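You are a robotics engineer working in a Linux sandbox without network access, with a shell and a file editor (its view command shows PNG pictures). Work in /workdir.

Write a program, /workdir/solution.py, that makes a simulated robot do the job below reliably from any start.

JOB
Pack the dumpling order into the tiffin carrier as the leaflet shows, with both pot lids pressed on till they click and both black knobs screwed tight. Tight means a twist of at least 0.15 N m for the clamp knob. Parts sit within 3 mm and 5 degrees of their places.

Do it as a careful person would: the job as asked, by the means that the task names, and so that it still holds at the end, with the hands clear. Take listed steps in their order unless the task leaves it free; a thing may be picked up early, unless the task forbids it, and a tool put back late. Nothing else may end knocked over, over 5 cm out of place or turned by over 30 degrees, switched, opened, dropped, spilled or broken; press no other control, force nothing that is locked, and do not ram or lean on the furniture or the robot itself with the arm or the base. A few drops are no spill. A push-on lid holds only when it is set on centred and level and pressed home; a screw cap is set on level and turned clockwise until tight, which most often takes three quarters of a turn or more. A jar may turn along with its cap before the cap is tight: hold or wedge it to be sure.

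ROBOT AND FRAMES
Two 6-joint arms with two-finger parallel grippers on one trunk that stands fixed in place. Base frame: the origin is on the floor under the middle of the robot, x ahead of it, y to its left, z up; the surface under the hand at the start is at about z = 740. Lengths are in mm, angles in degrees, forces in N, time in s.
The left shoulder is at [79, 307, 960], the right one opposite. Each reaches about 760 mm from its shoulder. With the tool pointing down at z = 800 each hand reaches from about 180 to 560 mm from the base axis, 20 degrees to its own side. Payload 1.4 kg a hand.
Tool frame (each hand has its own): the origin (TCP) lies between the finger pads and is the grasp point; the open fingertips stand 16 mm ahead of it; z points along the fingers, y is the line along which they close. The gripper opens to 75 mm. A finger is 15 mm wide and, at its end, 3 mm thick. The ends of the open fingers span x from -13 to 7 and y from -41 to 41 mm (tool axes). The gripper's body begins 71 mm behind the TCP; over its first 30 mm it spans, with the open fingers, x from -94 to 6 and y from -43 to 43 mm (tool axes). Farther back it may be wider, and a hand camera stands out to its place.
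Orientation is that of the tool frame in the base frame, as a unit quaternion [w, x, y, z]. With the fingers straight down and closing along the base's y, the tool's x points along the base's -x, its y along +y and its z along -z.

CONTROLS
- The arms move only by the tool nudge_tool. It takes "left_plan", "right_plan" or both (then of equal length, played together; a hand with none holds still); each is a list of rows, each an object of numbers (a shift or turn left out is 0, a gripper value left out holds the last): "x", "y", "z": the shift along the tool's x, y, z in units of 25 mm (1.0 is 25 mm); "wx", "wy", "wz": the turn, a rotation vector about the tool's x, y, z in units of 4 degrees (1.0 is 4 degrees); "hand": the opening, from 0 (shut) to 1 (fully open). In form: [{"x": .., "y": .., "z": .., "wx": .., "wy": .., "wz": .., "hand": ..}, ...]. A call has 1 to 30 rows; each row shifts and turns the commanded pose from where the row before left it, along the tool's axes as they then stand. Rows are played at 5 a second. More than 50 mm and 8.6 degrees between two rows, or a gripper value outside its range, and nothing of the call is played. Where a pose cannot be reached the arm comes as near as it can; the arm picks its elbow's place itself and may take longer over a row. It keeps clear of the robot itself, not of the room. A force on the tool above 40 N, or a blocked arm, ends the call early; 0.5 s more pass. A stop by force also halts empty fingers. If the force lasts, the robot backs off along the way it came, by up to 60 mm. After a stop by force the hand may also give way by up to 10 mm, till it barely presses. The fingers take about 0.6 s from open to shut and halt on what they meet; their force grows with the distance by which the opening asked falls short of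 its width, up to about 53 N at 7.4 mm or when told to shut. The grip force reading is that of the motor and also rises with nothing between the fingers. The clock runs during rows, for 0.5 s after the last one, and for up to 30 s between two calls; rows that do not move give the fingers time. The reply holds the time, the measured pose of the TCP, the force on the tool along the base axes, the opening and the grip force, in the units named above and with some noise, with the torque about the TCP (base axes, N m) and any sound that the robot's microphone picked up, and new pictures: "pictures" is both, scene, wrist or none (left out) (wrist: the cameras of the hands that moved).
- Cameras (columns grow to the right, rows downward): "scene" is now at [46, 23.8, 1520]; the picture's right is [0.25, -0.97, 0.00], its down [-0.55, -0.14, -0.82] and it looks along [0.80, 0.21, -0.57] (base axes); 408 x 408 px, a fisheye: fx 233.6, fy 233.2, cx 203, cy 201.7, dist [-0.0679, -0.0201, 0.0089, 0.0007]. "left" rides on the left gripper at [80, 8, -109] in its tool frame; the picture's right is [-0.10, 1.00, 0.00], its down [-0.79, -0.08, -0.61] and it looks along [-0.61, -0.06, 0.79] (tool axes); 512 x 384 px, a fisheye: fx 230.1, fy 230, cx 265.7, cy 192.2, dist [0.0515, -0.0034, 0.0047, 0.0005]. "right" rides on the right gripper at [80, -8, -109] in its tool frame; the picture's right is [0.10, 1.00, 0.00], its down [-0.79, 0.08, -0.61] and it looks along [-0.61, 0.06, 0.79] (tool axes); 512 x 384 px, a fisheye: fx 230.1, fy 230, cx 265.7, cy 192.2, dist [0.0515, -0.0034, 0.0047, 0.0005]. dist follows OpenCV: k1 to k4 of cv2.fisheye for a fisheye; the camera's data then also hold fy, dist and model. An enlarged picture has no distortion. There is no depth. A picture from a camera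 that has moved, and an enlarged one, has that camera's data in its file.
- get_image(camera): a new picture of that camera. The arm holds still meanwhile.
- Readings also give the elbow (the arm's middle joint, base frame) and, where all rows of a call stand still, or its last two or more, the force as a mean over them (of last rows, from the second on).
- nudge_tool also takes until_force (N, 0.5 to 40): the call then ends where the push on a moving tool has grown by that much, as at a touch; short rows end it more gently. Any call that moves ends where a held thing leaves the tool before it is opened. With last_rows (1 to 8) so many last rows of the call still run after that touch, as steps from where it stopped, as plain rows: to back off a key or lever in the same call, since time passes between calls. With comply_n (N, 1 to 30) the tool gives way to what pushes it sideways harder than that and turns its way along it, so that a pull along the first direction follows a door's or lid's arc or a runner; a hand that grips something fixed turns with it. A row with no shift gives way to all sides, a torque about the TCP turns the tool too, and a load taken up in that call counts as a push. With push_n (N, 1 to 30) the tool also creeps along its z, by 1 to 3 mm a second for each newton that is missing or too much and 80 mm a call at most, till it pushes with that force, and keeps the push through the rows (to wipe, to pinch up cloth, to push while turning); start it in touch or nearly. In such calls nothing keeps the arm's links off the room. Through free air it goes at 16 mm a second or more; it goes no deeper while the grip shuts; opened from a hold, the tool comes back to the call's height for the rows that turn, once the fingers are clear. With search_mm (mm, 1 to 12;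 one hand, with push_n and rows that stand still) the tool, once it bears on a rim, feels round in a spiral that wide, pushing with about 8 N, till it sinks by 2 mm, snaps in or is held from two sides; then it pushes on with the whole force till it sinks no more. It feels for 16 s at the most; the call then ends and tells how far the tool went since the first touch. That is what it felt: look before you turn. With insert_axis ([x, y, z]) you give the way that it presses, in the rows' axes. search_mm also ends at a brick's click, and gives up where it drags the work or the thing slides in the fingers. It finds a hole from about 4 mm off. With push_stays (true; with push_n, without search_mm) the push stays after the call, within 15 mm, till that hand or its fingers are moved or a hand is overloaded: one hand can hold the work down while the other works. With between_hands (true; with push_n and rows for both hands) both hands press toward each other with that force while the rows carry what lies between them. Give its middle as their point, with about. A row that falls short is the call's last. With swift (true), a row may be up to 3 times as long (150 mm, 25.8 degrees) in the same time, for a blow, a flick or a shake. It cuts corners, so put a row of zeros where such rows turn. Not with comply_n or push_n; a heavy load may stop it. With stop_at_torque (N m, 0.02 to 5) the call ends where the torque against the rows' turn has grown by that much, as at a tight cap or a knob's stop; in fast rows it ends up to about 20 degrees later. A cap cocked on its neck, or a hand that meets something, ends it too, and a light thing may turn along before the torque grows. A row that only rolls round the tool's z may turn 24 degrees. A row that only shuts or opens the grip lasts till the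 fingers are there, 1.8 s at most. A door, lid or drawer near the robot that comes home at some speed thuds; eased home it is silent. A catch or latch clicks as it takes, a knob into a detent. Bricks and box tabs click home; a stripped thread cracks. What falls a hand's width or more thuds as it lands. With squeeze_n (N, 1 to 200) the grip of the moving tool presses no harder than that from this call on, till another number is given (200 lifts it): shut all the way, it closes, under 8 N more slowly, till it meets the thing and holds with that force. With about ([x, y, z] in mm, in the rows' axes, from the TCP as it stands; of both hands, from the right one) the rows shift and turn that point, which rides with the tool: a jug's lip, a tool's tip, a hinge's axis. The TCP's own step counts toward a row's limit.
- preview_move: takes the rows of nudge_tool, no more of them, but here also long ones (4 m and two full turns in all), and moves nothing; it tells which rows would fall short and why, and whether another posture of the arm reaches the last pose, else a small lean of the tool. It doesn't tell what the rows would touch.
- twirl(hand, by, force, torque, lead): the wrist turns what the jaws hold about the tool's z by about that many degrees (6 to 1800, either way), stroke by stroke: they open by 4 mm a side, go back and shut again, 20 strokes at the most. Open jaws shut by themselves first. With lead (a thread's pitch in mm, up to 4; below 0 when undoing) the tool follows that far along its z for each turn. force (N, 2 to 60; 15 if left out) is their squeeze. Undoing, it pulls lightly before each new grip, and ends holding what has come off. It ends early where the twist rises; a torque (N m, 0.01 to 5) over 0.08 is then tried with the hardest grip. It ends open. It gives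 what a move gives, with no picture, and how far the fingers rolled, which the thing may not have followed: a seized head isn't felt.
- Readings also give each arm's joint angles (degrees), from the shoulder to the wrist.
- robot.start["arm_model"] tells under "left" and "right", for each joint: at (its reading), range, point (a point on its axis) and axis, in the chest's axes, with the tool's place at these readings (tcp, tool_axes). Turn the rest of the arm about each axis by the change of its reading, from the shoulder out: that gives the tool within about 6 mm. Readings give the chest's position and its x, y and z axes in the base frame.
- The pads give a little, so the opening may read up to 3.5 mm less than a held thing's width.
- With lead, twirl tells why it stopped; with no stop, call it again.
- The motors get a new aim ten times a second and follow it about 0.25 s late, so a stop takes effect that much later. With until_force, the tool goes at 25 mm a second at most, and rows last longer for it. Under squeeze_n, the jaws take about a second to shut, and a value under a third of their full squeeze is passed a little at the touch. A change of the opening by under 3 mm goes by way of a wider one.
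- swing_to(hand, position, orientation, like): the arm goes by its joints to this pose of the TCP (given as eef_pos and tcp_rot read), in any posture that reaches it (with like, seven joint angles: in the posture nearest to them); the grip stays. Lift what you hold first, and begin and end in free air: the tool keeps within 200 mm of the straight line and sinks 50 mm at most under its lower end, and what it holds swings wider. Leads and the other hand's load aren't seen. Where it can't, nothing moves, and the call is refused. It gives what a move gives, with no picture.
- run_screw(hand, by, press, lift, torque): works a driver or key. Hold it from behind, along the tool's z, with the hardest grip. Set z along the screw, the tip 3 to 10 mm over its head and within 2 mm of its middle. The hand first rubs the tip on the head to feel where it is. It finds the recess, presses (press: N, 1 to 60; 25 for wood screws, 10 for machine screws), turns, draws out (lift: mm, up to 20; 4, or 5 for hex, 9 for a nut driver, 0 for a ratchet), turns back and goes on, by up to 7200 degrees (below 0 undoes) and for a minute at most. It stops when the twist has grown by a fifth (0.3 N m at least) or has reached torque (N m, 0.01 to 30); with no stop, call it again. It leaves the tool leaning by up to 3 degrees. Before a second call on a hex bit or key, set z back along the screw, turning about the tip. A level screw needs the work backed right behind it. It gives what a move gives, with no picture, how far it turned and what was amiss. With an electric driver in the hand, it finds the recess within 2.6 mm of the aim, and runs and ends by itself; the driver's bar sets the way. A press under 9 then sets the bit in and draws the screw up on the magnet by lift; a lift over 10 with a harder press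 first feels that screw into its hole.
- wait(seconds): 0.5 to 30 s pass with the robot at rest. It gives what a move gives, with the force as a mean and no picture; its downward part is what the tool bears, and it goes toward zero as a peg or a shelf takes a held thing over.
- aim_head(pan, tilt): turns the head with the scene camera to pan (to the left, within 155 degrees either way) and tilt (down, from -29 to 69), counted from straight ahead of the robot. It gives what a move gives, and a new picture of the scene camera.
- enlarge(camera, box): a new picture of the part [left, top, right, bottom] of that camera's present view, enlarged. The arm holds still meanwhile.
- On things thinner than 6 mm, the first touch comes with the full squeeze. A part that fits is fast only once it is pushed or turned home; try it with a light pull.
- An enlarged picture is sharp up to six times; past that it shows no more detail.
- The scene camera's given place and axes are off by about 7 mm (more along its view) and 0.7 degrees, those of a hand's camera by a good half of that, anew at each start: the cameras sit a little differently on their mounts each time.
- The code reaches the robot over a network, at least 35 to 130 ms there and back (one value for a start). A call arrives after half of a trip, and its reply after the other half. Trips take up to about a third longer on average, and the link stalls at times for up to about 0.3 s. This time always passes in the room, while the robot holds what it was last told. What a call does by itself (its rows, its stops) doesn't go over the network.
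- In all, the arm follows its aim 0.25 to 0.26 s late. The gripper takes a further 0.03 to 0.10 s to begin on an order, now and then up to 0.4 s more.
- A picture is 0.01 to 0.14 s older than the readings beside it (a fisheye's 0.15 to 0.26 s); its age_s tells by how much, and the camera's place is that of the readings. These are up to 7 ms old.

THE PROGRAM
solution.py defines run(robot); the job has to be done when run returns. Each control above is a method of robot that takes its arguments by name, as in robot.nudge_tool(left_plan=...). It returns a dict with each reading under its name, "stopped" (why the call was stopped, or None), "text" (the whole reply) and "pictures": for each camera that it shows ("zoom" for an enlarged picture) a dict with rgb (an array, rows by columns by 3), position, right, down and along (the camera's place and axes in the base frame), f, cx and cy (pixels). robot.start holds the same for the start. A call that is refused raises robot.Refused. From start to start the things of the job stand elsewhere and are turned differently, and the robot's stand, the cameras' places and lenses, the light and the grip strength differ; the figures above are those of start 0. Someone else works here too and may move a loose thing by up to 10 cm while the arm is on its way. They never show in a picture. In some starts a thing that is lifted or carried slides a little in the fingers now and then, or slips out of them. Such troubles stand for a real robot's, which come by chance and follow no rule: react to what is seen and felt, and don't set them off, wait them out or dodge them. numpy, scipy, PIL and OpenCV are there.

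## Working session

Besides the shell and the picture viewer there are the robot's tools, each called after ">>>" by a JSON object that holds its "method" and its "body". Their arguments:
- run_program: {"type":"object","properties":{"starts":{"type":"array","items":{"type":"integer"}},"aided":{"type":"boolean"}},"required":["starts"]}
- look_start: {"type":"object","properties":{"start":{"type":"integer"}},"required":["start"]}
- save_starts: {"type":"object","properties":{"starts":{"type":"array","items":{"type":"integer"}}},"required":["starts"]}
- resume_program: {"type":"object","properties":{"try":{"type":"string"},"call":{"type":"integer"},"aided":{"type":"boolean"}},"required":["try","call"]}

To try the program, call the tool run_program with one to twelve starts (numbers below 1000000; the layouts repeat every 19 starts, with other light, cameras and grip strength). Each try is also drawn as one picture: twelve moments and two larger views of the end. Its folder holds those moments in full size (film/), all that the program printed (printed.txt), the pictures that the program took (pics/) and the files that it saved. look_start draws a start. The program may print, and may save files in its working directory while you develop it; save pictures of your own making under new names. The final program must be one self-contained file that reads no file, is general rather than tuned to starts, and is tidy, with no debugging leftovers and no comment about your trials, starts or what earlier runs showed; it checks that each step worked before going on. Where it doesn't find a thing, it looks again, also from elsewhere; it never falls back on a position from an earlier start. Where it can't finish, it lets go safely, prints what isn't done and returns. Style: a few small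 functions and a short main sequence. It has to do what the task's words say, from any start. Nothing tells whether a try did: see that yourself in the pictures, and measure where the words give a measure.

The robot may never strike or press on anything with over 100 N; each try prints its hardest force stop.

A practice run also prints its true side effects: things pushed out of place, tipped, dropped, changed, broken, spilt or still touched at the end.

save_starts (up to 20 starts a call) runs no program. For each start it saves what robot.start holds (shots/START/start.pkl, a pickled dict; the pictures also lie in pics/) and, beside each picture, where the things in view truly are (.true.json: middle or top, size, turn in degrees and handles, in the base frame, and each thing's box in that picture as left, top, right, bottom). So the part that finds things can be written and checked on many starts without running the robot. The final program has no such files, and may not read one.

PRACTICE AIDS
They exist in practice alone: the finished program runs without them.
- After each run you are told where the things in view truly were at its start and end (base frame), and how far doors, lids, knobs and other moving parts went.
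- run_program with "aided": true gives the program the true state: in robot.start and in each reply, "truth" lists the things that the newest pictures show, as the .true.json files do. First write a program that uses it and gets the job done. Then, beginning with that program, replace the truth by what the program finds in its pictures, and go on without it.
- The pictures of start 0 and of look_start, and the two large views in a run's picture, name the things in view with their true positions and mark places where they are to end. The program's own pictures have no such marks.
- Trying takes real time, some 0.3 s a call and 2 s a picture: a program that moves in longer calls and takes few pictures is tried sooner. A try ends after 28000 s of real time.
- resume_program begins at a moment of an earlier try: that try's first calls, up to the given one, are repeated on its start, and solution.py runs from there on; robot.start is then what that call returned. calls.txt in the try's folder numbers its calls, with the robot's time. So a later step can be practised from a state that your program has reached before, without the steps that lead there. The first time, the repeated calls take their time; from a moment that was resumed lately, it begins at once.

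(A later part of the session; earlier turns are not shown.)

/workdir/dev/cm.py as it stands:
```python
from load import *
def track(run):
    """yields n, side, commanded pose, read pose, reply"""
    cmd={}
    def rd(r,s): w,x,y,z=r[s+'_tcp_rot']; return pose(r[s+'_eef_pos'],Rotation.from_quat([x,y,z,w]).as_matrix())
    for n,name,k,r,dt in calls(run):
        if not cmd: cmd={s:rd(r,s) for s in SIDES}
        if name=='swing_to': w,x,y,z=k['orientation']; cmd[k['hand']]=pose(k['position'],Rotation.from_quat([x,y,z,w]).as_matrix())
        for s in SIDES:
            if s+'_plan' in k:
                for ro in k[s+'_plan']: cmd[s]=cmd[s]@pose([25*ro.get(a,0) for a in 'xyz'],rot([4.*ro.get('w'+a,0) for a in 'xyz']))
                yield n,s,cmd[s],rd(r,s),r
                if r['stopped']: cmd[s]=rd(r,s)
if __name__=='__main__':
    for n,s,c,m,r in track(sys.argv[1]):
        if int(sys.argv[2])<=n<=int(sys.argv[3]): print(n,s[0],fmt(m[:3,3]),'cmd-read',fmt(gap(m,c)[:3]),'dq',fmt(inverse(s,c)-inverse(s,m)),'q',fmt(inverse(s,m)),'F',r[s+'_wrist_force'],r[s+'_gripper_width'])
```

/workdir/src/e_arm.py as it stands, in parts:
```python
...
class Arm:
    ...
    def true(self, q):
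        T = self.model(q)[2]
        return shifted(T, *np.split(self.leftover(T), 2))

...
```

```bash
cd /workdir/dev; python3 lg.py 026_start0 0 800 parcel | grep -e '^-- ' -e 'set_in_see' -e 'let go' -e width | cut -c1-260
```

```text
-- pick parcel [450.4 -70.1 740 91.2] left cost 0.6 tilt 20 [3.8 0 24.9] 
   width 21.8 
    let go [48] hand [420.2 192.9 764.4] w 21.8 [426.1 192.5 740.5] tilt 0.2 
-- lies parcel [423.0 192.3 740 179.8] world [423.0 192.3 740 179.8] 
-- pick parcel [460.2 114.4 740 62.5] left cost 0 tilt 0 [0 0 23.5] 
   width 22.4 
    let go [64] hand [510.3 144.6 763.6] w 22.4 [510.6 143.6 740.0] tilt 0.2 
-- lies parcel [509.9 144.2 740 -45.4] world [509.9 144.2 740 -45.4] 
-- pick pot [463.0 22.4 740 0.0] left cost 0 tilt 0 [0 0 25.0] 
   width 37.0 
    let go [82] hand [520.4 394.7 761.7] w 37.0 [522.2 394.6 738.7] tilt 0.4 
-- lies pot [521.5 394.7 740 0.0] world [521.5 394.7 740 0.0] 
-- pick knob [542.1 -6.5 740 0.0] right cost 1.3 tilt 20 [-3.6 -1.0 20.9] 
   width 24.8 
    let go [105] hand [484.8 -241.0 763.1] w 24.8 [487.2 -242.6 740.4] tilt 0.5 
-- lies knob [487.1 -242.1 740 -45.0] world [487.1 -242.1 740 -45.0] 
-- pick knob [498.1 -125.3 740 -0.2] right cost 0 tilt 0 [0 0 19.5] 
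   width 24.8 
    let go [122] hand [449.2 -372.4 758.4] w 24.8 [449.4 -371.9 739.7] tilt 0.3 
-- lies knob [449.9 -371.7 740 45.0] world [449.9 -371.7 740 45.0] 
-- near blue tin 
-- pick red tin [574.5 253.6 740 89.4] left cost 0 tilt 0 [0 41.0 27.0] 
   width 2.6 
    let go [166] hand [541.2 63.7 767.8] w 2.6 [569.4 35.8 740.8] tilt 0.3 
-- lies red tin [569.8 36.5 740 45.1] world [569.8 36.5 740 45.1] 
-- near blue tin 
-- pick blue tin [788.7 287.6 740 171.2] left cost 3.3 tilt 46 [48.6 41.0 29.6] 
   width 2.6 
    let go [185] hand [536.2 274.3 772.6] w 2.6 [596.1 252.3 745.4] tilt 0.9 
-- lies blue tin [596.3 250.9 740 119.6] world [596.3 250.9 740 119.6] 
-- pick blue tin [596.3 250.9 740 119.6] left cost 0.4 tilt 10 [-1.6 41.0 27.1] 
   width 2.6 
    let go [239] hand [374.6 -4.4 774.0] w 2.6 [0.3 1.4 8.1] tilt 0.5 
-- home blue tin True 
-- lies blue tin [0 0 7.0 0.0] world [415.5 -0.5 747.0 90.6] 
-- pick parcel [466.3 328.2 740 19.9] left cost 0 tilt 0 [0 0 23.5] 
   width 23.4 
    let go [268] hand [411.8 -47.3 773.9] w 23.4 [-49.5 1.8 4.5] tilt 5.9 
[271] set_in_see 0.69 l [-1.4 -0.7 0 0 0.2 -0.3] | parcel 0.68 [0.3 1.4 0 0 0 -1.1] T (-0.0 -1.0 z7 y0) (-49.0 0.9 z11 y90)
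-- lies parcel [-49.2 1.4 4.0 -91.1] world [414.0 -49.8 751.0 -0.9] 
-- pick parcel [423.0 193.7 740 -179.9] left cost 0.2 tilt 10 [-1.9 0 24.5] 
   width 24.1 
    let go [292] hand [416.1 49.9 772.3] w 24.1 [48.9 -0.1 4.3] tilt 0.2 
[295] set_in_see 0.64 l [-1.5 -1.6 0 0 0 -0.2] | parcel 0.54 [-0.8 0.2 0 0 0 -0.3] T (-0.0 -1.0 z7 y0) (-49.0 0.9 z11 y90) (50.0 0.1 z11 y90)
-- lies parcel [48.7 0.2 4.0 89.7] world [414.8 49.0 751.0 -179.9] 
-- pick parcel [472.9 258.6 740 163.0] left cost 0 tilt 0 [0 0 23.5] 
   width 24.8 
    let go [323] hand [415.9 1.4 773.2] w 23.8 [-0.2 -0.8 3.6] tilt 0.0 
[326] set_in_see 0.63 l [-0.5 0.7 -0.7 -0.1 0 0] | parcel 0.65 [-0.4 1.0 0 0 0 -0.7] T (-0.0 -1.0 z7 y0) (-49.0 0.9 z11 y90) (1.0 -0.0 z11 y89) (50.0 0.1 z11 y90)
-- lies parcel [-0.4 1.0 4.0 89.3] world [414.7 0.9 751.0 179.5] 
-- pick yellow tin [575.1 -269.2 740 90.8] right cost 0.4 tilt 10 [1.6 41.0 27.1] 
   width 2.6 
    let go [365] hand [373.4 3.4 815.7] w 2.6 [0.6 1.3 44.9] tilt 0.3 
-- home yellow tin True 
-- lies yellow tin [0 0 43.0 0.0] world [414.8 0.2 783.0 90.0] 
-- pick parcel [509.3 144.1 740 134.4] left cost 0 tilt 0 [0 0 23.5] 
   width 22.8 
    let go [394] hand [414.2 -46.3 808.2] w 22.8 [-49.3 1.2 5.4] tilt 5.9 
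[397] set_in_see 0.63 l [-0.9 -0.6 -0.1 0.1 0 0.0] | parcel 0.79 [-1.6 -0.1 0 0 0 -1.4] T (-0.0 -1.0 z7 y0) (-49.0 0.9 z11 y90) (1.0 -0.0 z11 y89) (-50.0 0.9 z47 y90) (1.0 -0.0 z43 y0) (50.0 0.1 z11 y90)
-- lies parcel [-51.1 -0.1 4.0 88.6] world [413.8 -49.7 787.0 178.4] 
-- pick parcel [447.3 407.2 740 80.6] left cost 1.4 tilt 30 [-5.5 0 24.9] 
   width 22.8 
    let go [421] hand [405.5 51.1 809.7] w 22.8 [49.3 -0.2 3.8] tilt 5.1 
[424] set_in_see 0.59 l [0.6 1.0 -0.8 0 -0.1 0.1] | parcel 0.42 [1.6 -1.7 0 0 0 0.2] T (-0.0 -1.0 z7 y0) (-49.0 0.9 z11 y90) (1.0 -0.0 z11 y89) (-50.0 1.9 z47 y90) (1.0 -0.0 z43 y0) (50.0 -0.9 z47 y89) (50.0 0.1 z11 y90)
-- lies parcel [51.1 -1.7 4.0 -89.8] world [415.5 52.4 787.0 0.5] 
-- near parcel 
-- pick parcel [727.1 139.8 740 -2.9] left cost 4.2 tilt 45 [-21.8 0 23.8] 
   width 22.8 
    let go [440] hand [484.1 168.8 763.5] w 22.8 [510.4 168.5 740.6] tilt 0.2 
-- lies parcel [510.7 167.4 740 1.8] world [510.7 167.4 740 1.8] 
-- pick parcel [510.7 167.4 740 1.8] left cost 0 tilt 0 [0 0 23.5] 
   width 22.8 
    let go [465] hand [413.6 3.0 812.3] w 22.8 [0.3 0 3.2] tilt 0.2 
[468] set_in_see 0.63 l [-0.7 0 -0.8 -0.1 0.1 0] | parcel 0.81 [0.4 0.9 0 0 0 -0.1] T (-0.0 -1.0 z7 y0) (-49.0 0.9 z11 y90) (1.0 -0.0 z11 y89) (-50.0 1.9 z47 y90) (1.0 -0.0 z43 y0) (50.0 -0.9 z47 y89) (2.0 -0.0 z47 y90) (50.0 0.1 z11 y90)
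-- lies parcel [0.4 0.9 4.0 -90.1] world [413.5 2.3 787.0 0] 
-- pick red tin [568.2 37.7 740 45.4] left cost 0 tilt 0 [0 41.0 27.0] 
   width 2.6 
    let go [511] hand [376.8 2.8 844.8] w 2.6 [0.5 -0.9 78.7] tilt 0.2 
-- home red tin True 
-- lies red tin [0 0 79.0 0.0] world [415.5 0 819.0 90.2] 
-- pick dish [428.7 -451.0 740 0.1] right cost 0 tilt 0 [0 0 25.0] 
   width 33.7 
    let go [538] hand [417.3 -2.8 848.6] w 33.7 [-1.8 -0.2 3.7] tilt 0.2 
[541] set_in_see 0.52 r [-0.7 1.8 -0.3 0 0 0.3] | dish 0.58 [-0.6 -0.2 0 0 0 0.0] 
-- lies dish [-0.6 -0.2 4.0 45.0] world [415.7 -0.3 823.0 135.3] 
-- pick pot [466.0 -181.8 740 0.5] right cost 0 tilt 0 [0 0 25.0] 
   width 36.6 
    let go [557] hand [415.0 -59.7 845.5] w 36.6 [-54.6 0.5 1.6] tilt 0.2 
[560] set_in_see 0.68 r [-1.7 1.7 -0.5 0 -0.1 0.3] | pot 0.91 [0.1 1.1 0 0 0 0] 
-- lies pot [-54.9 1.1 4.0 0] world [414.3 -55.9 823.0 89.5] 
-- pick pot [521.3 393.5 740 0] left cost 0 tilt 0 [0 0 25.0] 
   width 37.0 
    let go [586] hand [414.9 58.2 843.5] w 37.0 [54.6 1.0 3.4] tilt 0.2 
[589] set_in_see 0.54 l [-0.1 -0.5 -0.2 -0.1 0.1 -0.2] | pot 1.00 [0.6 1.1 0 0 0 0.0] 
-- lies pot [55.6 1.1 4.0 -180.0] world [414.4 55.4 823.0 -89.8] 
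-- pick lid [401.3 -265.7 740 0.3] right cost 0 tilt 0 [0 0 18.0] 
   width 43.9 
    let go [617] hand [415.9 -55.1 854.5] w 43.9 [-55.1 0.2 19.1] tilt 0.4 
-- lies lid [-54.9 0.9 20 0.0] world [414.9 -55.3 839.0 89.8] 
-- pick lid [467.8 -308.9 740 0] right cost 0 tilt 0 [0 0 18.0] 
   width 43.9 
    let go [651] hand [413.6 56.1 855.0] w 43.9 [56.0 1.7 19.6] tilt 0.1 
-- lies lid [55.6 2.6 20 -120.0] world [413.4 56.2 839.0 -29.7] 
-- pick cover [779.5 -336.3 740 13.1] right cost 5.1 tilt 45 [-62.8 0 20.8] 
   width 23.1 
    let go [702] hand [417.1 -69.8 879.7] w 23.1 [-0.2 -0.3 116.7] tilt 0.5 
-- home cover True 
-- lies cover [0 0 115.0 0.0] world [416.5 0.4 855.0 89.9] 
-- pick handle [713.9 -60.9 740 91.5] right cost 1.5 tilt 56 [0 3.3 36.9] 
   width 13.9 
```

```bash
cd /workdir/runs/026_start0; cat printed.txt | tail -60 | cut -c1-250; ls film
```

```text
Setback [851] the knob hasn't gone down the rods ['pack', 'thread']
Setback [956] the knob isn't down ['tighten', 'screw']
! open []
t=1958 calls 999
00_0s.png
01_53s.png
02_107s.png
03_163s.png
04_265s.png
05_439s.png
06_689s.png
07_905s.png
08_1121s.png
09_1310s.png
10_1636s.png
11_1958s.png
```

View /workdir/runs/026_start0/film.png

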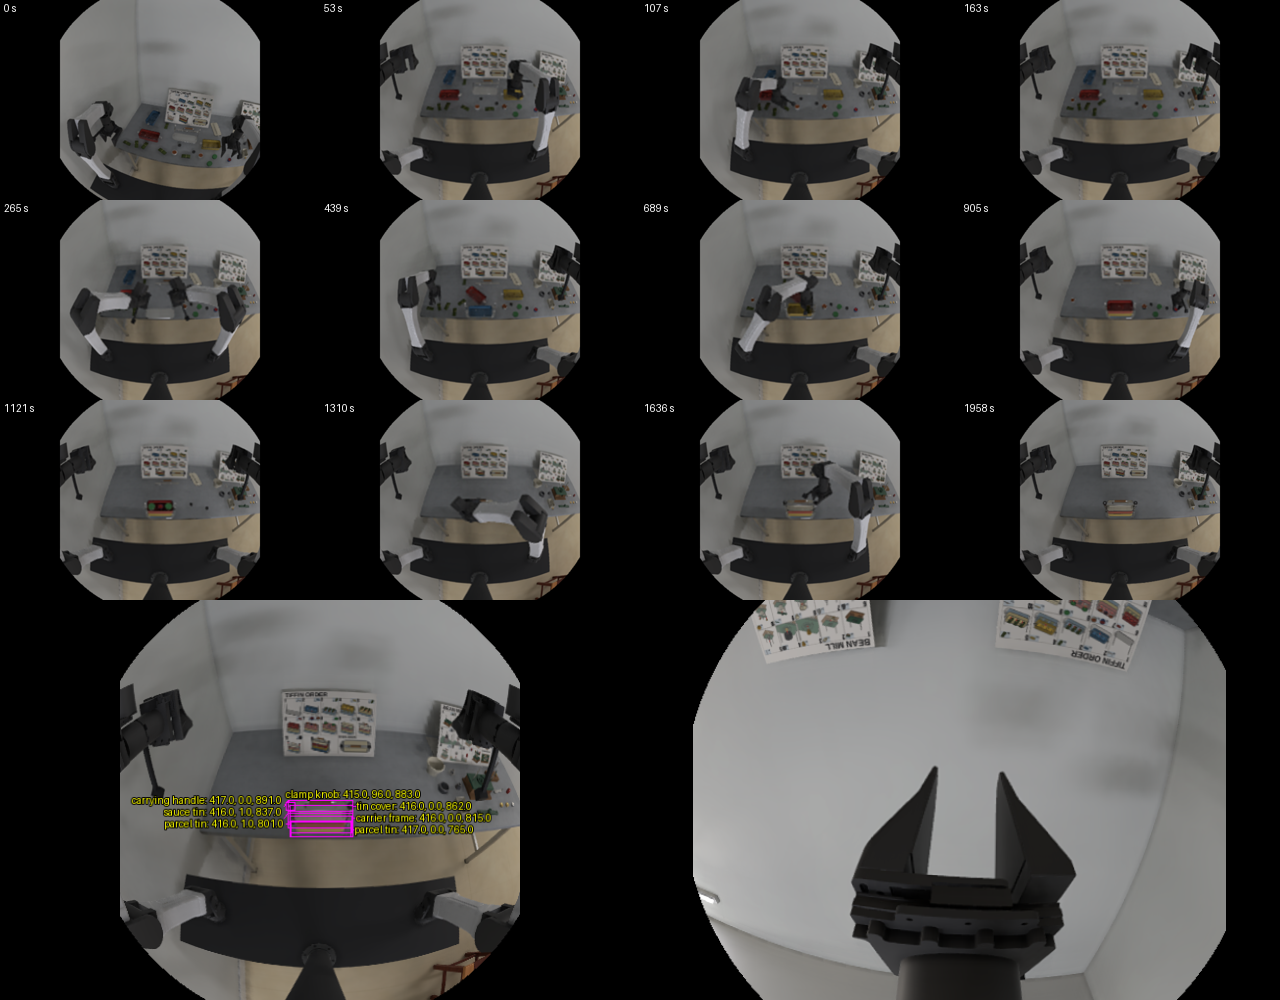

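```bash
cd /workdir/dev; export OMP_NUM_THREADS=1 OPENBLAS_NUM_THREADS=1; cat > k1.py <<'EOF'
import sys,glob,pickle,numpy as np
def calls(run):
    out=[]
    with open(glob.glob(f'/workdir/runs/{run}*/calls.pkl')[0],'rb') as f:
        while True:
            try: out.append(pickle.load(f))
            except EOFError: return out
C=calls(sys.argv[1]); a,b=map(int,sys.argv[2:4]); last=None
for n,name,k,r,_ in C:
    if a<=n<=b:
        s=''
        if name=='twirl':
            h=k['hand']; s='twirl %s %s pos %s rot %s w %s F %s M %s | %s'%(h,k['by'],r[h+'_eef_pos'],r[h+'_tcp_rot'],r[h+'_gripper_width'],r[h+'_wrist_force'],r[h+'_torque'],[l for l in r['text'].split('\n') if not l.startswith(('left_','right_','chest','head ','time'))])
        elif name in('nudge_tool','swing_to'):
            h='left' if 'left_plan' in k or k.get('hand')=='left' else 'right'; s='%s %s pos %s F %s'%(name[:5],h,r[h+'_eef_pos'],r[h+'_wrist_force'])
        t=' '.join('%s %s %s t%s;'%(t['name'][-6:],t['centre'],t['foot_top_z'],t.get('tilt','')) for t in r.get('truth') or [] if any(x in t['name'] for x in sys.argv[4:]))
        if t==last: t=''
        elif t: last=t
        if s or t: print(n,s,t)
EOF
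python3 k1.py 026_start0 925 999 'clamp knob' handle | cut -c1-330; python3 - <<'EOF'
import json,glob
for f in glob.glob('/workdir/shots/0/pics/*scene*.true.json')[:1]:
    for t in json.load(open(f)) if isinstance(json.load(open(f)),list) else json.load(open(f)).get('things',[]):
        if 'knob' in t['name']: print(t)
EOF
```

```text
925  handle [417.0, 1.0, 891.0] [869.0, 912.0] t0;
926 nudge right pos [367.5, -300.9, 1266.7] F [0.2, -0.7, 0.3] 
927 swing left pos [369.4, 300.9, 1270.0] F [0.3, 0.7, -0.2] 
928 nudge left pos [420.7, 89.1, 932.7] F [-0.8, 1.7, -0.4] 
930 nudge left pos [416.2, 89.7, 924.0] F [-0.1, 0.3, -0.1] 
932 nudge left pos [415.6, 88.7, 899.7] F [0.2, -0.3, 1.3] 
933 nudge left pos [417.4, 90.7, 900.1] F [-0.4, -1.0, 0.4] 
934 twirl left 1080 pos [415.1, 91.3, 893.0] rot [0.019, 0.832, 0.555, 0.004] w 40.3 F [0.3, -1.1, 0.3] M [0.0, 0.04, 0.03] | ['fingers rolled: 1080.0', 'strokes: 7'] 
935 nudge left pos [415.1, 91.7, 929.0] F [-1.0, 0.6, -0.4] 
936 swing left pos [416.2, 89.1, 932.1] F [0.8, 0.0, 1.1] 
938 nudge left pos [370.6, 301.3, 1269.4] F [0.7, 0.4, 1.0] 
939 nudge left pos [370.6, 301.3, 1269.4] F [-0.9, 0.2, 0.6] 
940 swing right pos [369.4, -300.2, 1268.5] F [0.1, -0.3, -1.2] 
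941 nudge right pos [415.6, -80.4, 934.4] F [-0.4, -0.3, 0.3] 
942 nudge right pos [415.6, -80.4, 934.4] F [0.0, -0.4, -0.7] 
944 nudge right pos [416.9, -82.8, 924.2] F [1.2, 0.9, 0.2] 
945 nudge right pos [420.9, -82.2, 930.3] F [0.7, 1.1, 0.2] 
946 nudge right pos [418.5, -83.9, 926.2] F [0.7, -0.5, -0.1] 
948 nudge right pos [418.1, -83.2, 900.7] F [-0.4, -0.1, 0.1] 
949 twirl right 1080 pos [417.5, -85.3, 907.8] rot [-0.003, 0.455, 0.891, 0.011] w 39.6 F [-0.9, 0.1, 0.0] M [-0.03, 0.01, -0.03] | ['fingers rolled: 1080.0', 'strokes: 7'] 
950 twirl right 1080 pos [417.8, -84.8, 906.2] rot [0.01, -0.408, 0.913, 0.013] w 39.3 F [-1.5, -1.2, 0.1] M [0.0, 0.02, 0.01] | ['fingers rolled: 427.0', 'strokes: 5'] handle [415.0, 1.0, 891.0] [869.0, 912.0] t0;
951 twirl right 1080 pos [417.8, -82.3, 907.5] rot [-0.023, 0.811, -0.585, -0.008] w 0.0 F [0.0, -0.1, 0.0] M [0.0, 0.02, -0.02] | ['fingers rolled: 480.0', 'strokes: 4', 'stopped: the grip shut on nothing'] handle [416.0, 1.0, 891.0] [869.0, 912.0] t0;
952 twirl right 1080 pos [417.9, -82.3, 907.5] rot [-0.023, 0.811, -0.585, -0.008] w 0.0 F [-0.8, -0.3, 0.2] M [0.02, 0.01, 0.0] | ['fingers rolled: 0.0', 'strokes: 0', 'stopped: the jaws are shut, and hold nothing'] 
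953 twirl right 1080 pos [417.9, -82.2, 907.5] rot [-0.023, 0.811, -0.585, -0.008] w 0.0 F [-0.4, 0.6, 0.4] M [0.03, -0.04, 0.01] | ['fingers rolled: 0.0', 'strokes: 0', 'stopped: the jaws are shut, and hold nothing'] 
954 nudge right pos [418.1, -82.5, 938.5] F [-0.5, -0.3, -1.0] 
955 swing right pos [418.6, -82.2, 942.6] F [1.6, 0.2, -0.2] 
957 swing left pos [370.4, 301.8, 1269.4] F [-0.3, -0.5, 1.0] 
958 nudge right pos [418.4, -82.0, 942.5] F [0.4, 0.3, -0.3] 
959 nudge right pos [369.2, -299.8, 1269.5] F [-0.3, 1.0, 0.0] 
960 nudge right pos [369.2, -299.8, 1269.5] F [1.0, 0.4, 0.4] 
961 swing right pos [369.7, -301.5, 1269.3] F [-0.7, 1.8, -1.4] 
972 nudge right pos [417.8, -85.4, 927.3] F [-1.6, 0.2, -0.4] 
973 nudge right pos [417.8, -85.4, 927.3] F [-0.2, -0.5, 0.2] 
975 nudge right pos [417.7, -84.2, 921.0] F [-0.1, 0.1, 0.6] 
977 nudge right pos [417.7, -82.3, 893.6] F [0.1, -0.7, 0.7] 
978 twirl right 1080 pos [416.6, -87.9, 895.7] rot [0.013, -0.169, 0.985, 0.027] w 39.9 F [-1.9, 0.3, -0.4] M [0.03, -0.05, -0.03] | ['fingers rolled: 298.0', 'strokes: 6', 'stopped: the twist at the wrist rose to the torque asked for'] handle [417.0, 0.0, 892.0] [868.0, 915.0] t1;
979 twirl right 1080 pos [416.6, -88.7, 894.4] rot [0.009, -0.094, 0.995, 0.029] w 38.9 F [-0.8, 0.0, 0.7] M [0.01, 0.0, -0.08] | ['fingers rolled: 4.0', 'strokes: 2', 'stopped: the twist at the wrist rose to the torque asked for'] 
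980 nudge right pos [418.3, -88.1, 931.6] F [-0.7, -0.6, -0.4] 
981 swing right pos [418.3, -88.2, 930.3] F [1.1, -0.2, 0.2] 
983 nudge right pos [371.9, -300.9, 1270.3] F [0.2, 0.1, 0.8] 
984 swing left pos [370.1, 301.3, 1268.4] F [-0.5, 0.5, 0.2] 
985 nudge left pos [418.4, 91.8, 932.1] F [-0.4, 0.5, 0.1] 
987 nudge left pos [417.1, 90.5, 923.3] F [-0.8, 0.8, 1.2] 
989 nudge left pos [416.1, 90.0, 897.5] F [-0.3, 0.2, 0.5] 
990 nudge left pos [418.2, 89.0, 899.9] F [0.5, -0.3, 0.7] 
991 twirl left 1080 pos [415.0, 90.9, 893.8] rot [-0.005, 0.216, 0.976, -0.013] w 59.7 F [-1.2, 0.3, 0.2] M [0.0, -0.01, 0.02] | ['fingers rolled: 632.0', 'strokes: 6'] handle [417.0, 0.0, 891.0] [868.0, 914.0] t0;
992 twirl left 1080 pos [414.2, 87.5, 893.8] rot [0.002, 0.368, 0.93, -0.018] w 38.9 F [-0.1, 0.5, 0.0] M [-0.04, -0.01, -0.03] | ['fingers rolled: 17.0', 'strokes: 2', 'stopped: the twist at the wrist rose to the torque asked for'] 
993 nudge left pos [415.4, 88.7, 922.1] F [-1.0, 0.2, -0.3] 
994 swing left pos [416.7, 87.7, 924.6] F [1.5, -1.5, 0.6] 
996 nudge left pos [415.6, 87.8, 923.6] F [0.3, -0.9, -0.1] 
997 nudge left pos [372.0, 299.3, 1270.1] F [-0.2, -0.5, 1.1] 
998 swing left pos [370.2, 300.1, 1269.3] F [0.5, -0.4, 0.7] 
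999 swing right pos [369.9, -301.7, 1269.4] F [0.7, -0.5, 0.7] 
```

```bash
cd /workdir/dev; export OMP_NUM_THREADS=1 OPENBLAS_NUM_THREADS=1; ls ../runs; for r in $(ls ../runs); do n=$(grep -c twirl ../runs/$r/calls.txt 2>/dev/null); [ "$n" != "0" ] && echo $r $n; done; python3 cm.py 026_start0 926 994 | cut -c1-200
```

```text
002_start1
003_start0
004_start0
004_start1
005_start0
006_start0
007_start0
008_start0
008_start17
008_start5
009_start0
010_start0
010_start1
010_start10
010_start11
010_start2
010_start3
010_start4
010_start5
010_start6
010_start7
010_start8
010_start9
011_start12
011_start13
011_start14
011_start15
011_start16
011_start17
011_start18
012_start7
013_start7
014_start13
015_start13
016_start13
017_start7
018_start10
018_start13
018_start2
018_start7
019_start10
019_start13
019_start2
020_start13
021_start10
021_start13
021_start2
021_start7
022_start7
023_start7
024_start13
024_start16
024_start18
024_start6
025_start0
025_start13
025_start16
025_start6
026_start0
026_start13
026_start16
026_start6
002_start1
022_start7 6
023_start7 6
026_start0 10
926 r [367.5 -300.9 1266.7] cmd-read [2.3 1.0 3.0] dq [0.1 0.7 -0.9 0.1 0.1 0.2] q [-0.2 -26.1 86.3 44.7 0.3 -0.5] F [0.2, -0.7, 0.3] 31.4
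928 l [420.7 89.1 932.7] cmd-read [0.0 -0.5 -1.6] dq [0.0 0.4 -0.2 0.2 -0.2 -0.1] q [-24.6 30.6 76.4 70.2 0.7 -87.0] F [-0.8, 1.7, -0.4] 38.0
930 l [416.2 89.7 924.0] cmd-read [-0.2 0.8 -3.3] dq [-0.0 0.2 0.3 -0.2 0.3 -0.3] q [-24.5 29.7 79.8 67.7 0.0 -87.3] F [-0.1, 0.3, -0.1] 38.0
932 l [415.6 88.7 899.7] cmd-read [0.1 0.1 -4.2] dq [0.1 0.5 0.3 -0.5 -0.2 0.0] q [-24.6 30.5 84.2 62.6 -0.0 -87.6] F [0.2, -0.3, 1.3] 38.0
933 l [417.4 90.7 900.1] cmd-read [-0.5 -1.0 -4.5] dq [-0.0 0.8 -0.1 -0.0 -0.3 -0.1] q [-24.3 30.2 84.5 62.1 0.0 -87.4] F [-0.4, -1.0, 0.4] 38.0
935 l [415.1 91.7 929.0] cmd-read [-1.1 0.3 4.6] dq [12.0 -1.0 0.6 1.7 0.1 -164.3] q [-36.3 30.8 76.9 69.3 -0.1 76.9] F [-1.0, 0.6, -0.4] 40.3
938 l [370.6 301.3 1269.4] cmd-read [-0.8 0.2 0.4] dq [-0.3 -0.3 0.4 -0.3 0.7 -0.3] q [0.5 -25.1 85.0 45.1 -0.4 0.1] F [0.7, 0.4, 1.0] 40.3
939 l [370.6 301.3 1269.4] cmd-read [-0.8 0.2 0.4] dq [-0.3 -0.3 0.4 -0.3 0.7 -0.3] q [0.5 -25.1 85.0 45.1 -0.4 0.1] F [-0.9, 0.2, 0.6] 40.3
941 r [415.6 -80.4 934.4] cmd-read [0.5 -0.1 -3.0] dq [0.1 0.5 -0.1 -0.0 -0.3 -0.2] q [36.9 29.8 76.9 69.3 2.1 -85.3] F [-0.4, -0.3, 0.3] 38.3
942 r [415.6 -80.4 934.4] cmd-read [0.5 -0.1 -3.0] dq [0.1 0.5 -0.1 -0.0 -0.3 -0.2] q [36.9 29.8 76.9 69.3 2.1 -85.3] F [0.0, -0.4, -0.7] 38.3
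944 r [416.9 -82.8 924.2] cmd-read [0.4 0.7 -1.8] dq [0.0 0.6 -0.5 0.4 0.0 -0.3] q [36.5 30.9 77.5 68.7 2.2 -85.9] F [1.2, 0.9, 0.2] 38.3
945 r [420.9 -82.2 930.3] cmd-read [-1.9 -0.3 -5.2] dq [0.0 0.4 0.5 -0.1 0.2 -0.2] q [36.4 31.2 75.8 69.7 1.8 -86.1] F [0.7, 1.1, 0.2] 38.3
946 r [418.5 -83.9 926.2] cmd-read [-0.5 0.9 -2.6] dq [-0.0 0.5 -0.3 0.3 0.4 -0.2] q [36.4 31.0 77.0 69.1 1.7 -86.2] F [0.7, -0.5, -0.1] 38.3
948 r [418.1 -83.2 900.7] cmd-read [0.0 0.5 -2.8] dq [0.0 0.5 -0.2 0.1 0.1 -0.2] q [36.4 31.9 81.5 63.9 1.9 -86.1] F [-0.4, -0.1, 0.1] 38.3
954 r [418.1 -82.5 938.5] cmd-read [0.1 0.1 -5.5] dq [0.1 -3.2 6.3 -3.6 0.4 -14.3] q [36.3 34.6 68.6 74.8 1.6 -72.0] F [-0.5, -0.3, -1.0] 0.0
958 r [418.4 -82.0 942.5] cmd-read [-0.3 0.6 2.6] dq [0.1 -0.3 -0.1 0.1 -0.0 0.0] q [36.3 34.4 67.9 75.3 1.9 -72.3] F [0.4, 0.3, -0.3] 7.9
959 r [369.2 -299.8 1269.5] cmd-read [0.6 -1.7 0.3] dq [-0.6 0.1 -0.1 -0.1 0.5 -0.1] q [0.4 -25.5 85.4 44.8 -0.8 0.2] F [-0.3, 1.0, 0.0] 7.9
960 r [369.2 -299.8 1269.5] cmd-read [0.6 -1.7 0.3] dq [-0.6 0.1 -0.1 -0.1 0.5 -0.1] q [0.4 -25.5 85.4 44.8 -0.8 0.2] F [1.0, 0.4, 0.4] 7.9
972 r [417.8 -85.4 927.3] cmd-read [-0.9 2.2 -1.4] dq [0.4 0.3 -0.2 0.1 -0.1 -0.1] q [36.1 30.6 77.3 69.1 2.3 -86.2] F [-1.6, 0.2, -0.4] 38.0
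973 r [417.8 -85.4 927.3] cmd-read [-0.9 2.2 -1.4] dq [0.4 0.3 -0.2 0.1 -0.1 -0.1] q [36.1 30.6 77.3 69.1 2.3 -86.2] F [-0.2, -0.5, 0.2] 38.0
975 r [417.7 -84.2 921.0] cmd-read [-1.8 1.7 -4.3] dq [0.3 0.4 0.3 -0.3 -0.0 0.1] q [36.3 30.6 78.8 67.4 2.1 -86.4] F [-0.1, 0.1, 0.6] 38.0
977 r [417.7 -82.3 893.6] cmd-read [-2.2 0.1 -3.4] dq [0.2 0.0 0.7 -0.5 0.0 0.2] q [36.5 32.0 82.9 62.1 2.2 -85.9] F [0.1, -0.7, 0.7] 38.0
980 r [418.3 -88.1 931.6] cmd-read [-5.9 4.5 -6.6] dq [8.9 -11.4 19.6 -8.3 -0.3 -102.5] q [27.8 41.4 59.0 76.9 2.7 16.8] F [-0.7, -0.6, -0.4] 38.9
983 r [371.9 -300.9 1270.3] cmd-read [-2.1 -0.9 -0.5] dq [-0.2 -0.7 0.8 -0.4 0.0 -0.2] q [0.0 -24.7 84.6 45.1 -0.3 0.0] F [0.2, 0.1, 0.8] 38.9
985 l [418.4 91.8 932.1] cmd-read [-1.2 -1.7 -2.0] dq [-0.3 0.5 -0.3 0.4 -0.0 -0.4] q [-24.2 29.5 78.2 69.3 0.3 -87.3] F [-0.4, 0.5, 0.1] 38.3
987 l [417.1 90.5 923.3] cmd-read [-0.4 -0.8 -4.1] dq [-0.3 0.4 0.3 -0.3 0.3 -0.5] q [-24.0 31.4 77.4 70.0 -0.7 -86.9] F [-0.8, 0.8, 1.2] 38.3
989 l [416.1 90.0 897.5] cmd-read [-0.3 -1.5 -3.6] dq [-0.1 0.5 0.1 -0.3 -0.4 -0.2] q [-24.2 32.3 81.9 64.8 -0.6 -87.1] F [-0.3, 0.2, 0.5] 38.3
990 l [418.2 89.0 899.9] cmd-read [-1.4 -0.6 -5.5] dq [-0.1 0.6 0.3 -0.3 -0.2 -0.4] q [-24.1 32.2 81.5 64.8 -0.9 -86.9] F [0.5, -0.3, 0.7] 38.3
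993 l [415.4 88.7 922.1] cmd-read [-0.3 1.5 1.1] dq [7.4 -12.6 20.8 -8.7 0.2 -99.0] q [-31.2 43.8 57.2 78.6 -2.0 11.7] F [-1.0, 0.2, -0.3] 38.9
```

```bash
cd /workdir/dev; cat cm.py js.py v1.py; ls ../runs/026_start0 | grep -e '^09[2-9].*jpg'
```

```text
from load import *
def track(run):
    """yields n, side, commanded pose, read pose, reply"""
    cmd={}
    def rd(r,s): w,x,y,z=r[s+'_tcp_rot']; return pose(r[s+'_eef_pos'],Rotation.from_quat([x,y,z,w]).as_matrix())
    for n,name,k,r,dt in calls(run):
        if not cmd: cmd={s:rd(r,s) for s in SIDES}
        if name=='swing_to': w,x,y,z=k['orientation']; cmd[k['hand']]=pose(k['position'],Rotation.from_quat([x,y,z,w]).as_matrix())
        for s in SIDES:
            if s+'_plan' in k:
                for ro in k[s+'_plan']: cmd[s]=cmd[s]@pose([25*ro.get(a,0) for a in 'xyz'],rot([4.*ro.get('w'+a,0) for a in 'xyz']))
                yield n,s,cmd[s],rd(r,s),r
                if r['stopped']: cmd[s]=rd(r,s)
if __name__=='__main__':
    for n,s,c,m,r in track(sys.argv[1]):
        if int(sys.argv[2])<=n<=int(sys.argv[3]): print(n,s[0],fmt(m[:3,3]),'cmd-read',fmt(gap(m,c)[:3]),'dq',fmt(inverse(s,c)-inverse(s,m)),'q',fmt(inverse(s,m)),'F',r[s+'_wrist_force'],r[s+'_gripper_width'])
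import sys,glob,cv2,numpy as np
run=glob.glob(f'/workdir/runs/{sys.argv[1]}*')[0]; cols=int(sys.argv[2]); fs=[f for p in sys.argv[3:] for f in sorted(glob.glob(f'{run}/*{p}*.jpg'))]
ims=[]
for f in fs:
    im=cv2.imread(f)
    for k in range(0,im.shape[1],512):
        t=im[:,k:k+512].copy(); cv2.putText(t,f.split('/')[-1][:-4],(4,16),0,.5,(0,0,255),1); ims.append(t)
H=max(i.shape[0] for i in ims); out=np.zeros((H*((len(ims)+cols-1)//cols),512*cols,3),np.uint8)
for j,im in enumerate(ims): out[j//cols*H:j//cols*H+im.shape[0],j%cols*512:j%cols*512+im.shape[1]]=im
cv2.imwrite('/workdir/pics/a.png',out); print(len(ims))
from load import *
def crop(view,p,size,out=500,things=(),hid=(),gain=150):
    uv=view.pixels(p); h=view.f[0]*size/2/norm(p-view.camera.at); s=out/(2*h)
    M=np.array([[s,0,out/2-s*uv[0]],[0,s,out/2-s*uv[1]]])
    rgb=view.picture['rgb'] if hasattr(view,'picture') else view.rgb*view.grey
    im=cv2.warpAffine(np.clip(255*(rgb/view.grey*gain/255)**.75,0,255).astype(np.uint8),M,(out,out),flags=cv2.INTER_CUBIC)
    for t in things:
        P,n,l=view.edges(t,hid)
        if len(P)==0: continue
        W=apply(t.T,P); off,cl,sc=view.match(W,n@t.T[:3,:3].T,l,1.5)
        for q,o,c,k in zip(view.pixels(W),off,cl,sc):
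            ok=c>.5 and abs(o)<2*np.hypot(.35/k,.2)+.2
            cv2.circle(im,tuple(((M[:,:2]@q+M[:,2])*16).astype(int)),24,(0,255,255) if ok else (255,0,255),-1,cv2.LINE_AA,4)
    return im
def sheet(ims,cols,f='/workdir/pics/a.png'):
    ims=ims+[ims[0]*0]*(-len(ims)%cols)
    cv2.imwrite(f,np.vstack([np.hstack(ims[k:k+cols]) for k in range(0,len(ims),cols)])[...,::-1])
if __name__=='__main__':
    ims=[]
    for run,ns in [('021_start10',(215,220,229,233,248,272))]:
        for n in ns:
            views,things,hid,hand=undump(glob.glob(f'/workdir/runs/{run}/{n:04d}*.look')[0])
            p=min([t for t in things if t.kind=='parcel'],key=lambda t:norm(t.at-hand.at))
            ims.append(crop(views[0],apply(p.T,(0,0,8)),120,500,things,hid))
    sheet(ims,3)
0925_ih2_is_home.jpg
0929_reach_for_see.jpg
0931_reach_for_see.jpg
0937_screw_see.jpg
0943_reach_for_see.jpg
0947_reach_for_see.jpg
0956_screw_see.jpg
0974_reach_for_see.jpg
0976_reach_for_see.jpg
0982_screw_see.jpg
0986_reach_for_see.jpg
0988_reach_for_see.jpg
0995_screw_see.jpg
```

```bash
cd /workdir/dev; export OMP_NUM_THREADS=1 OPENBLAS_NUM_THREADS=1; for r in 022_start7 023_start7; do echo $r; python3 k1.py $r 0 2000 'clamp knob' handle | grep -B1 -A1 twirl | cut -c1-330; python3 k1.py $r 0 2000 'clamp knob' | grep knob | tail -3| cut -c1-200; done; python3 js.py 026_start0 3 0925 0931 0937 0947 0956 0976 0982 0995
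```

```text
022_start7
937 nudge right pos [390.9, -96.9, 881.8] F [-0.8, -0.5, 0.2] 
943 twirl right 360 pos [389.6, -95.5, 874.7] rot [0.004, 0.855, -0.518, 0.001] w 0.0 F [0.4, -0.1, -0.6] M [0.03, 0.02, -0.01] | ['heard: thud, thud', 'stops so far: 1, the hardest at 40 N', 'fingers rolled: 190.0', 'strokes: 2', 'stopped: the grip shut on nothing'] 
945 twirl right 360 pos [389.6, -95.5, 874.7] rot [0.004, 0.855, -0.518, 0.001] w 0.0 F [-0.1, 0.1, 0.1] M [-0.03, -0.01, 0.0] | ['stops so far: 1, the hardest at 40 N', 'fingers rolled: 0.0', 'strokes: 0', 'stopped: the jaws are shut, and hold nothing'] 
947 twirl right 360 pos [389.5, -95.5, 874.6] rot [0.004, 0.855, -0.518, 0.001] w 0.0 F [0.2, 0.9, 0.2] M [0.02, 0.03, -0.01] | ['stops so far: 1, the hardest at 40 N', 'fingers rolled: 0.0', 'strokes: 0', 'stopped: the jaws are shut, and hold nothing'] 
949 nudge right pos [389.3, -95.5, 874.6] F [0.3, 0.6, 0.1] 
--
1029 nudge left pos [407.9, 96.7, 888.8] F [0.5, -0.1, 0.7] 
1034 twirl left 360 pos [409.5, 96.0, 885.1] rot [0.005, -0.457, 0.889, 0.004] w 0.6 F [0.7, -1.3, 0.2] M [-0.02, 0.01, -0.01] | ['stops so far: 1, the hardest at 40 N', 'fingers rolled: 0.0', 'strokes: 0', 'stopped: the grip shut on nothing'] 
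1036 twirl left 360 pos [409.5, 96.1, 885.0] rot [0.005, -0.457, 0.889, 0.004] w 0.6 F [0.0, 0.5, -0.4] M [-0.01, -0.01, 0.02] | ['stops so far: 1, the hardest at 40 N', 'fingers rolled: 0.0', 'strokes: 0', 'stopped: the jaws are shut, and hold nothing'] 
1038 twirl left 360 pos [409.4, 96.1, 885.0] rot [0.005, -0.457, 0.889, 0.004] w 0.6 F [-0.4, -0.2, 0.5] M [0.02, 0.01, -0.01] | ['stops so far: 1, the hardest at 40 N', 'fingers rolled: 0.0', 'strokes: 0', 'stopped: the jaws are shut, and hold nothing'] 
1040 nudge left pos [409.3, 96.0, 885.0] F [0.1, -0.1, 0.0] 
847  p knob [410.0, 194.0, 747.0] [740.0, 755.0] t0;
023_start7
1043 nudge right pos [375.9, -98.6, 899.4] F [1.0, 0.9, 3.0] handle [375.0, 1.0, 891.0] [869.0, 912.0] t0; p knob [410.0, 194.0, 747.0] [740.0, 755.0] t0; p knob [376.0, -95.0, 887.0] [879.0, 894.0] t0;
1047 twirl right 270 pos [376.1, -102.1, 899.3] rot [-0.043, -0.384, 0.922, 0.032] w 59.5 F [0.1, 0.0, -0.6] M [0.01, -0.02, 0.0] | ['stops so far: 1, the hardest at 40 N', 'fingers rolled: 270.0', 'strokes: 3'] handle [375.0, 1.0, 891.0] [869.0, 912.0] t0; p knob [410.0, 194.0, 747.0] [740.0, 755.0] t0; p knob [376.0, -95.0, 88
1051 nudge right pos [371.9, -102.4, 903.6] F [0.2, 0.6, -0.2] 
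1052 twirl right 270 pos [379.8, -105.9, 906.2] rot [-0.049, 0.378, 0.924, 0.001] w 39.7 F [0.3, 0.3, -0.7] M [0.01, 0.0, 0.01] | ['stops so far: 1, the hardest at 40 N', 'fingers rolled: 270.0', 'strokes: 3'] handle [375.0, 1.0, 891.0] [869.0, 912.0] t0; p knob [410.0, 194.0, 747.0] [740.0, 755.0] t0; p knob [375.0, -95.0, 885.
1056 nudge right pos [372.9, -102.2, 902.8] F [0.5, 0.4, -0.2] 
1057 twirl right 720 pos [375.0, -102.2, 903.5] rot [-0.048, 0.365, 0.93, 0.004] w 38.7 F [0.8, -0.5, 0.5] M [0.02, 0.0, 0.01] | ['stops so far: 1, the hardest at 40 N', 'fingers rolled: 720.0', 'strokes: 5'] handle [375.0, 1.0, 891.0] [869.0, 912.0] t0; p knob [410.0, 194.0, 747.0] [740.0, 755.0] t0; p knob [375.0, -95.0, 883.0
1061 nudge right pos [372.5, -100.5, 902.9] F [-0.7, -0.2, 0.2] 
1062 twirl right 720 pos [377.5, -101.9, 901.4] rot [-0.046, 0.344, 0.938, 0.0] w 38.7 F [0.5, 0.7, 0.7] M [0.0, -0.02, 0.04] | ['stops so far: 1, the hardest at 40 N', 'fingers rolled: 720.0', 'strokes: 5'] handle [374.0, 1.0, 891.0] [869.0, 913.0] t0; p knob [410.0, 194.0, 747.0] [740.0, 755.0] t0; p knob [375.0, -95.0, 881.0]
1066 nudge right pos [372.3, -102.2, 897.9] F [0.9, 0.4, -0.6] 
1067 twirl right 720 pos [373.4, -99.4, 899.5] rot [-0.053, 0.234, 0.971, -0.001] w 74.9 F [0.0, 0.2, 0.2] M [0.0, -0.02, -0.02] | ['stops so far: 1, the hardest at 40 N', 'fingers rolled: 700.0', 'strokes: 6'] handle [375.0, -2.0, 898.0] [865.0, 932.0] t7; p knob [410.0, 194.0, 747.0] [740.0, 755.0] t0; p knob [375.0, -95.0, 87
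1071 nudge right pos [372.8, -97.2, 900.5] F [0.3, -0.5, 0.8] 
1072 twirl right 720 pos [374.3, -102.4, 894.7] rot [-0.039, -0.446, 0.894, 0.029] w 40.0 F [-0.1, 0.6, -0.9] M [0.02, -0.01, -0.03] | ['stops so far: 1, the hardest at 40 N', 'fingers rolled: 18.0', 'strokes: 2', 'stopped: the twist at the wrist rose to the torque asked for'] handle [375.0, -2.0, 899.0] [864.0, 933.0] t7; p kno
1076 nudge right pos [374.2, -102.3, 894.7] F [0.1, -1.4, -0.3] 
1250 nudge left pos [348.1, 64.5, 906.6] F [1.2, 0.9, 4.6] p knob [346.0, 60.0, 899.0] [881.0, 916.0] t42; p knob [376.0, -94.0, 879.0] [872.0, 887.0] t0;
1251 nudge left pos [349.0, 67.8, 889.0] F [-2.4, -5.3, 38.2] p knob [346.0, 59.0, 892.0] [874.0, 909.0] t41; p knob [376.0, -94.0, 879.0] [872.0, 887.0] t0;
1252 nudge left pos [344.5, 61.5, 907.0] F [1.7, 0.6, 5.9] p knob [342.0, 56.0, 899.0] [881.0, 917.0] t43; p knob [376.0, -94.0, 879.0] [872.0, 887.0] t0;
10
```

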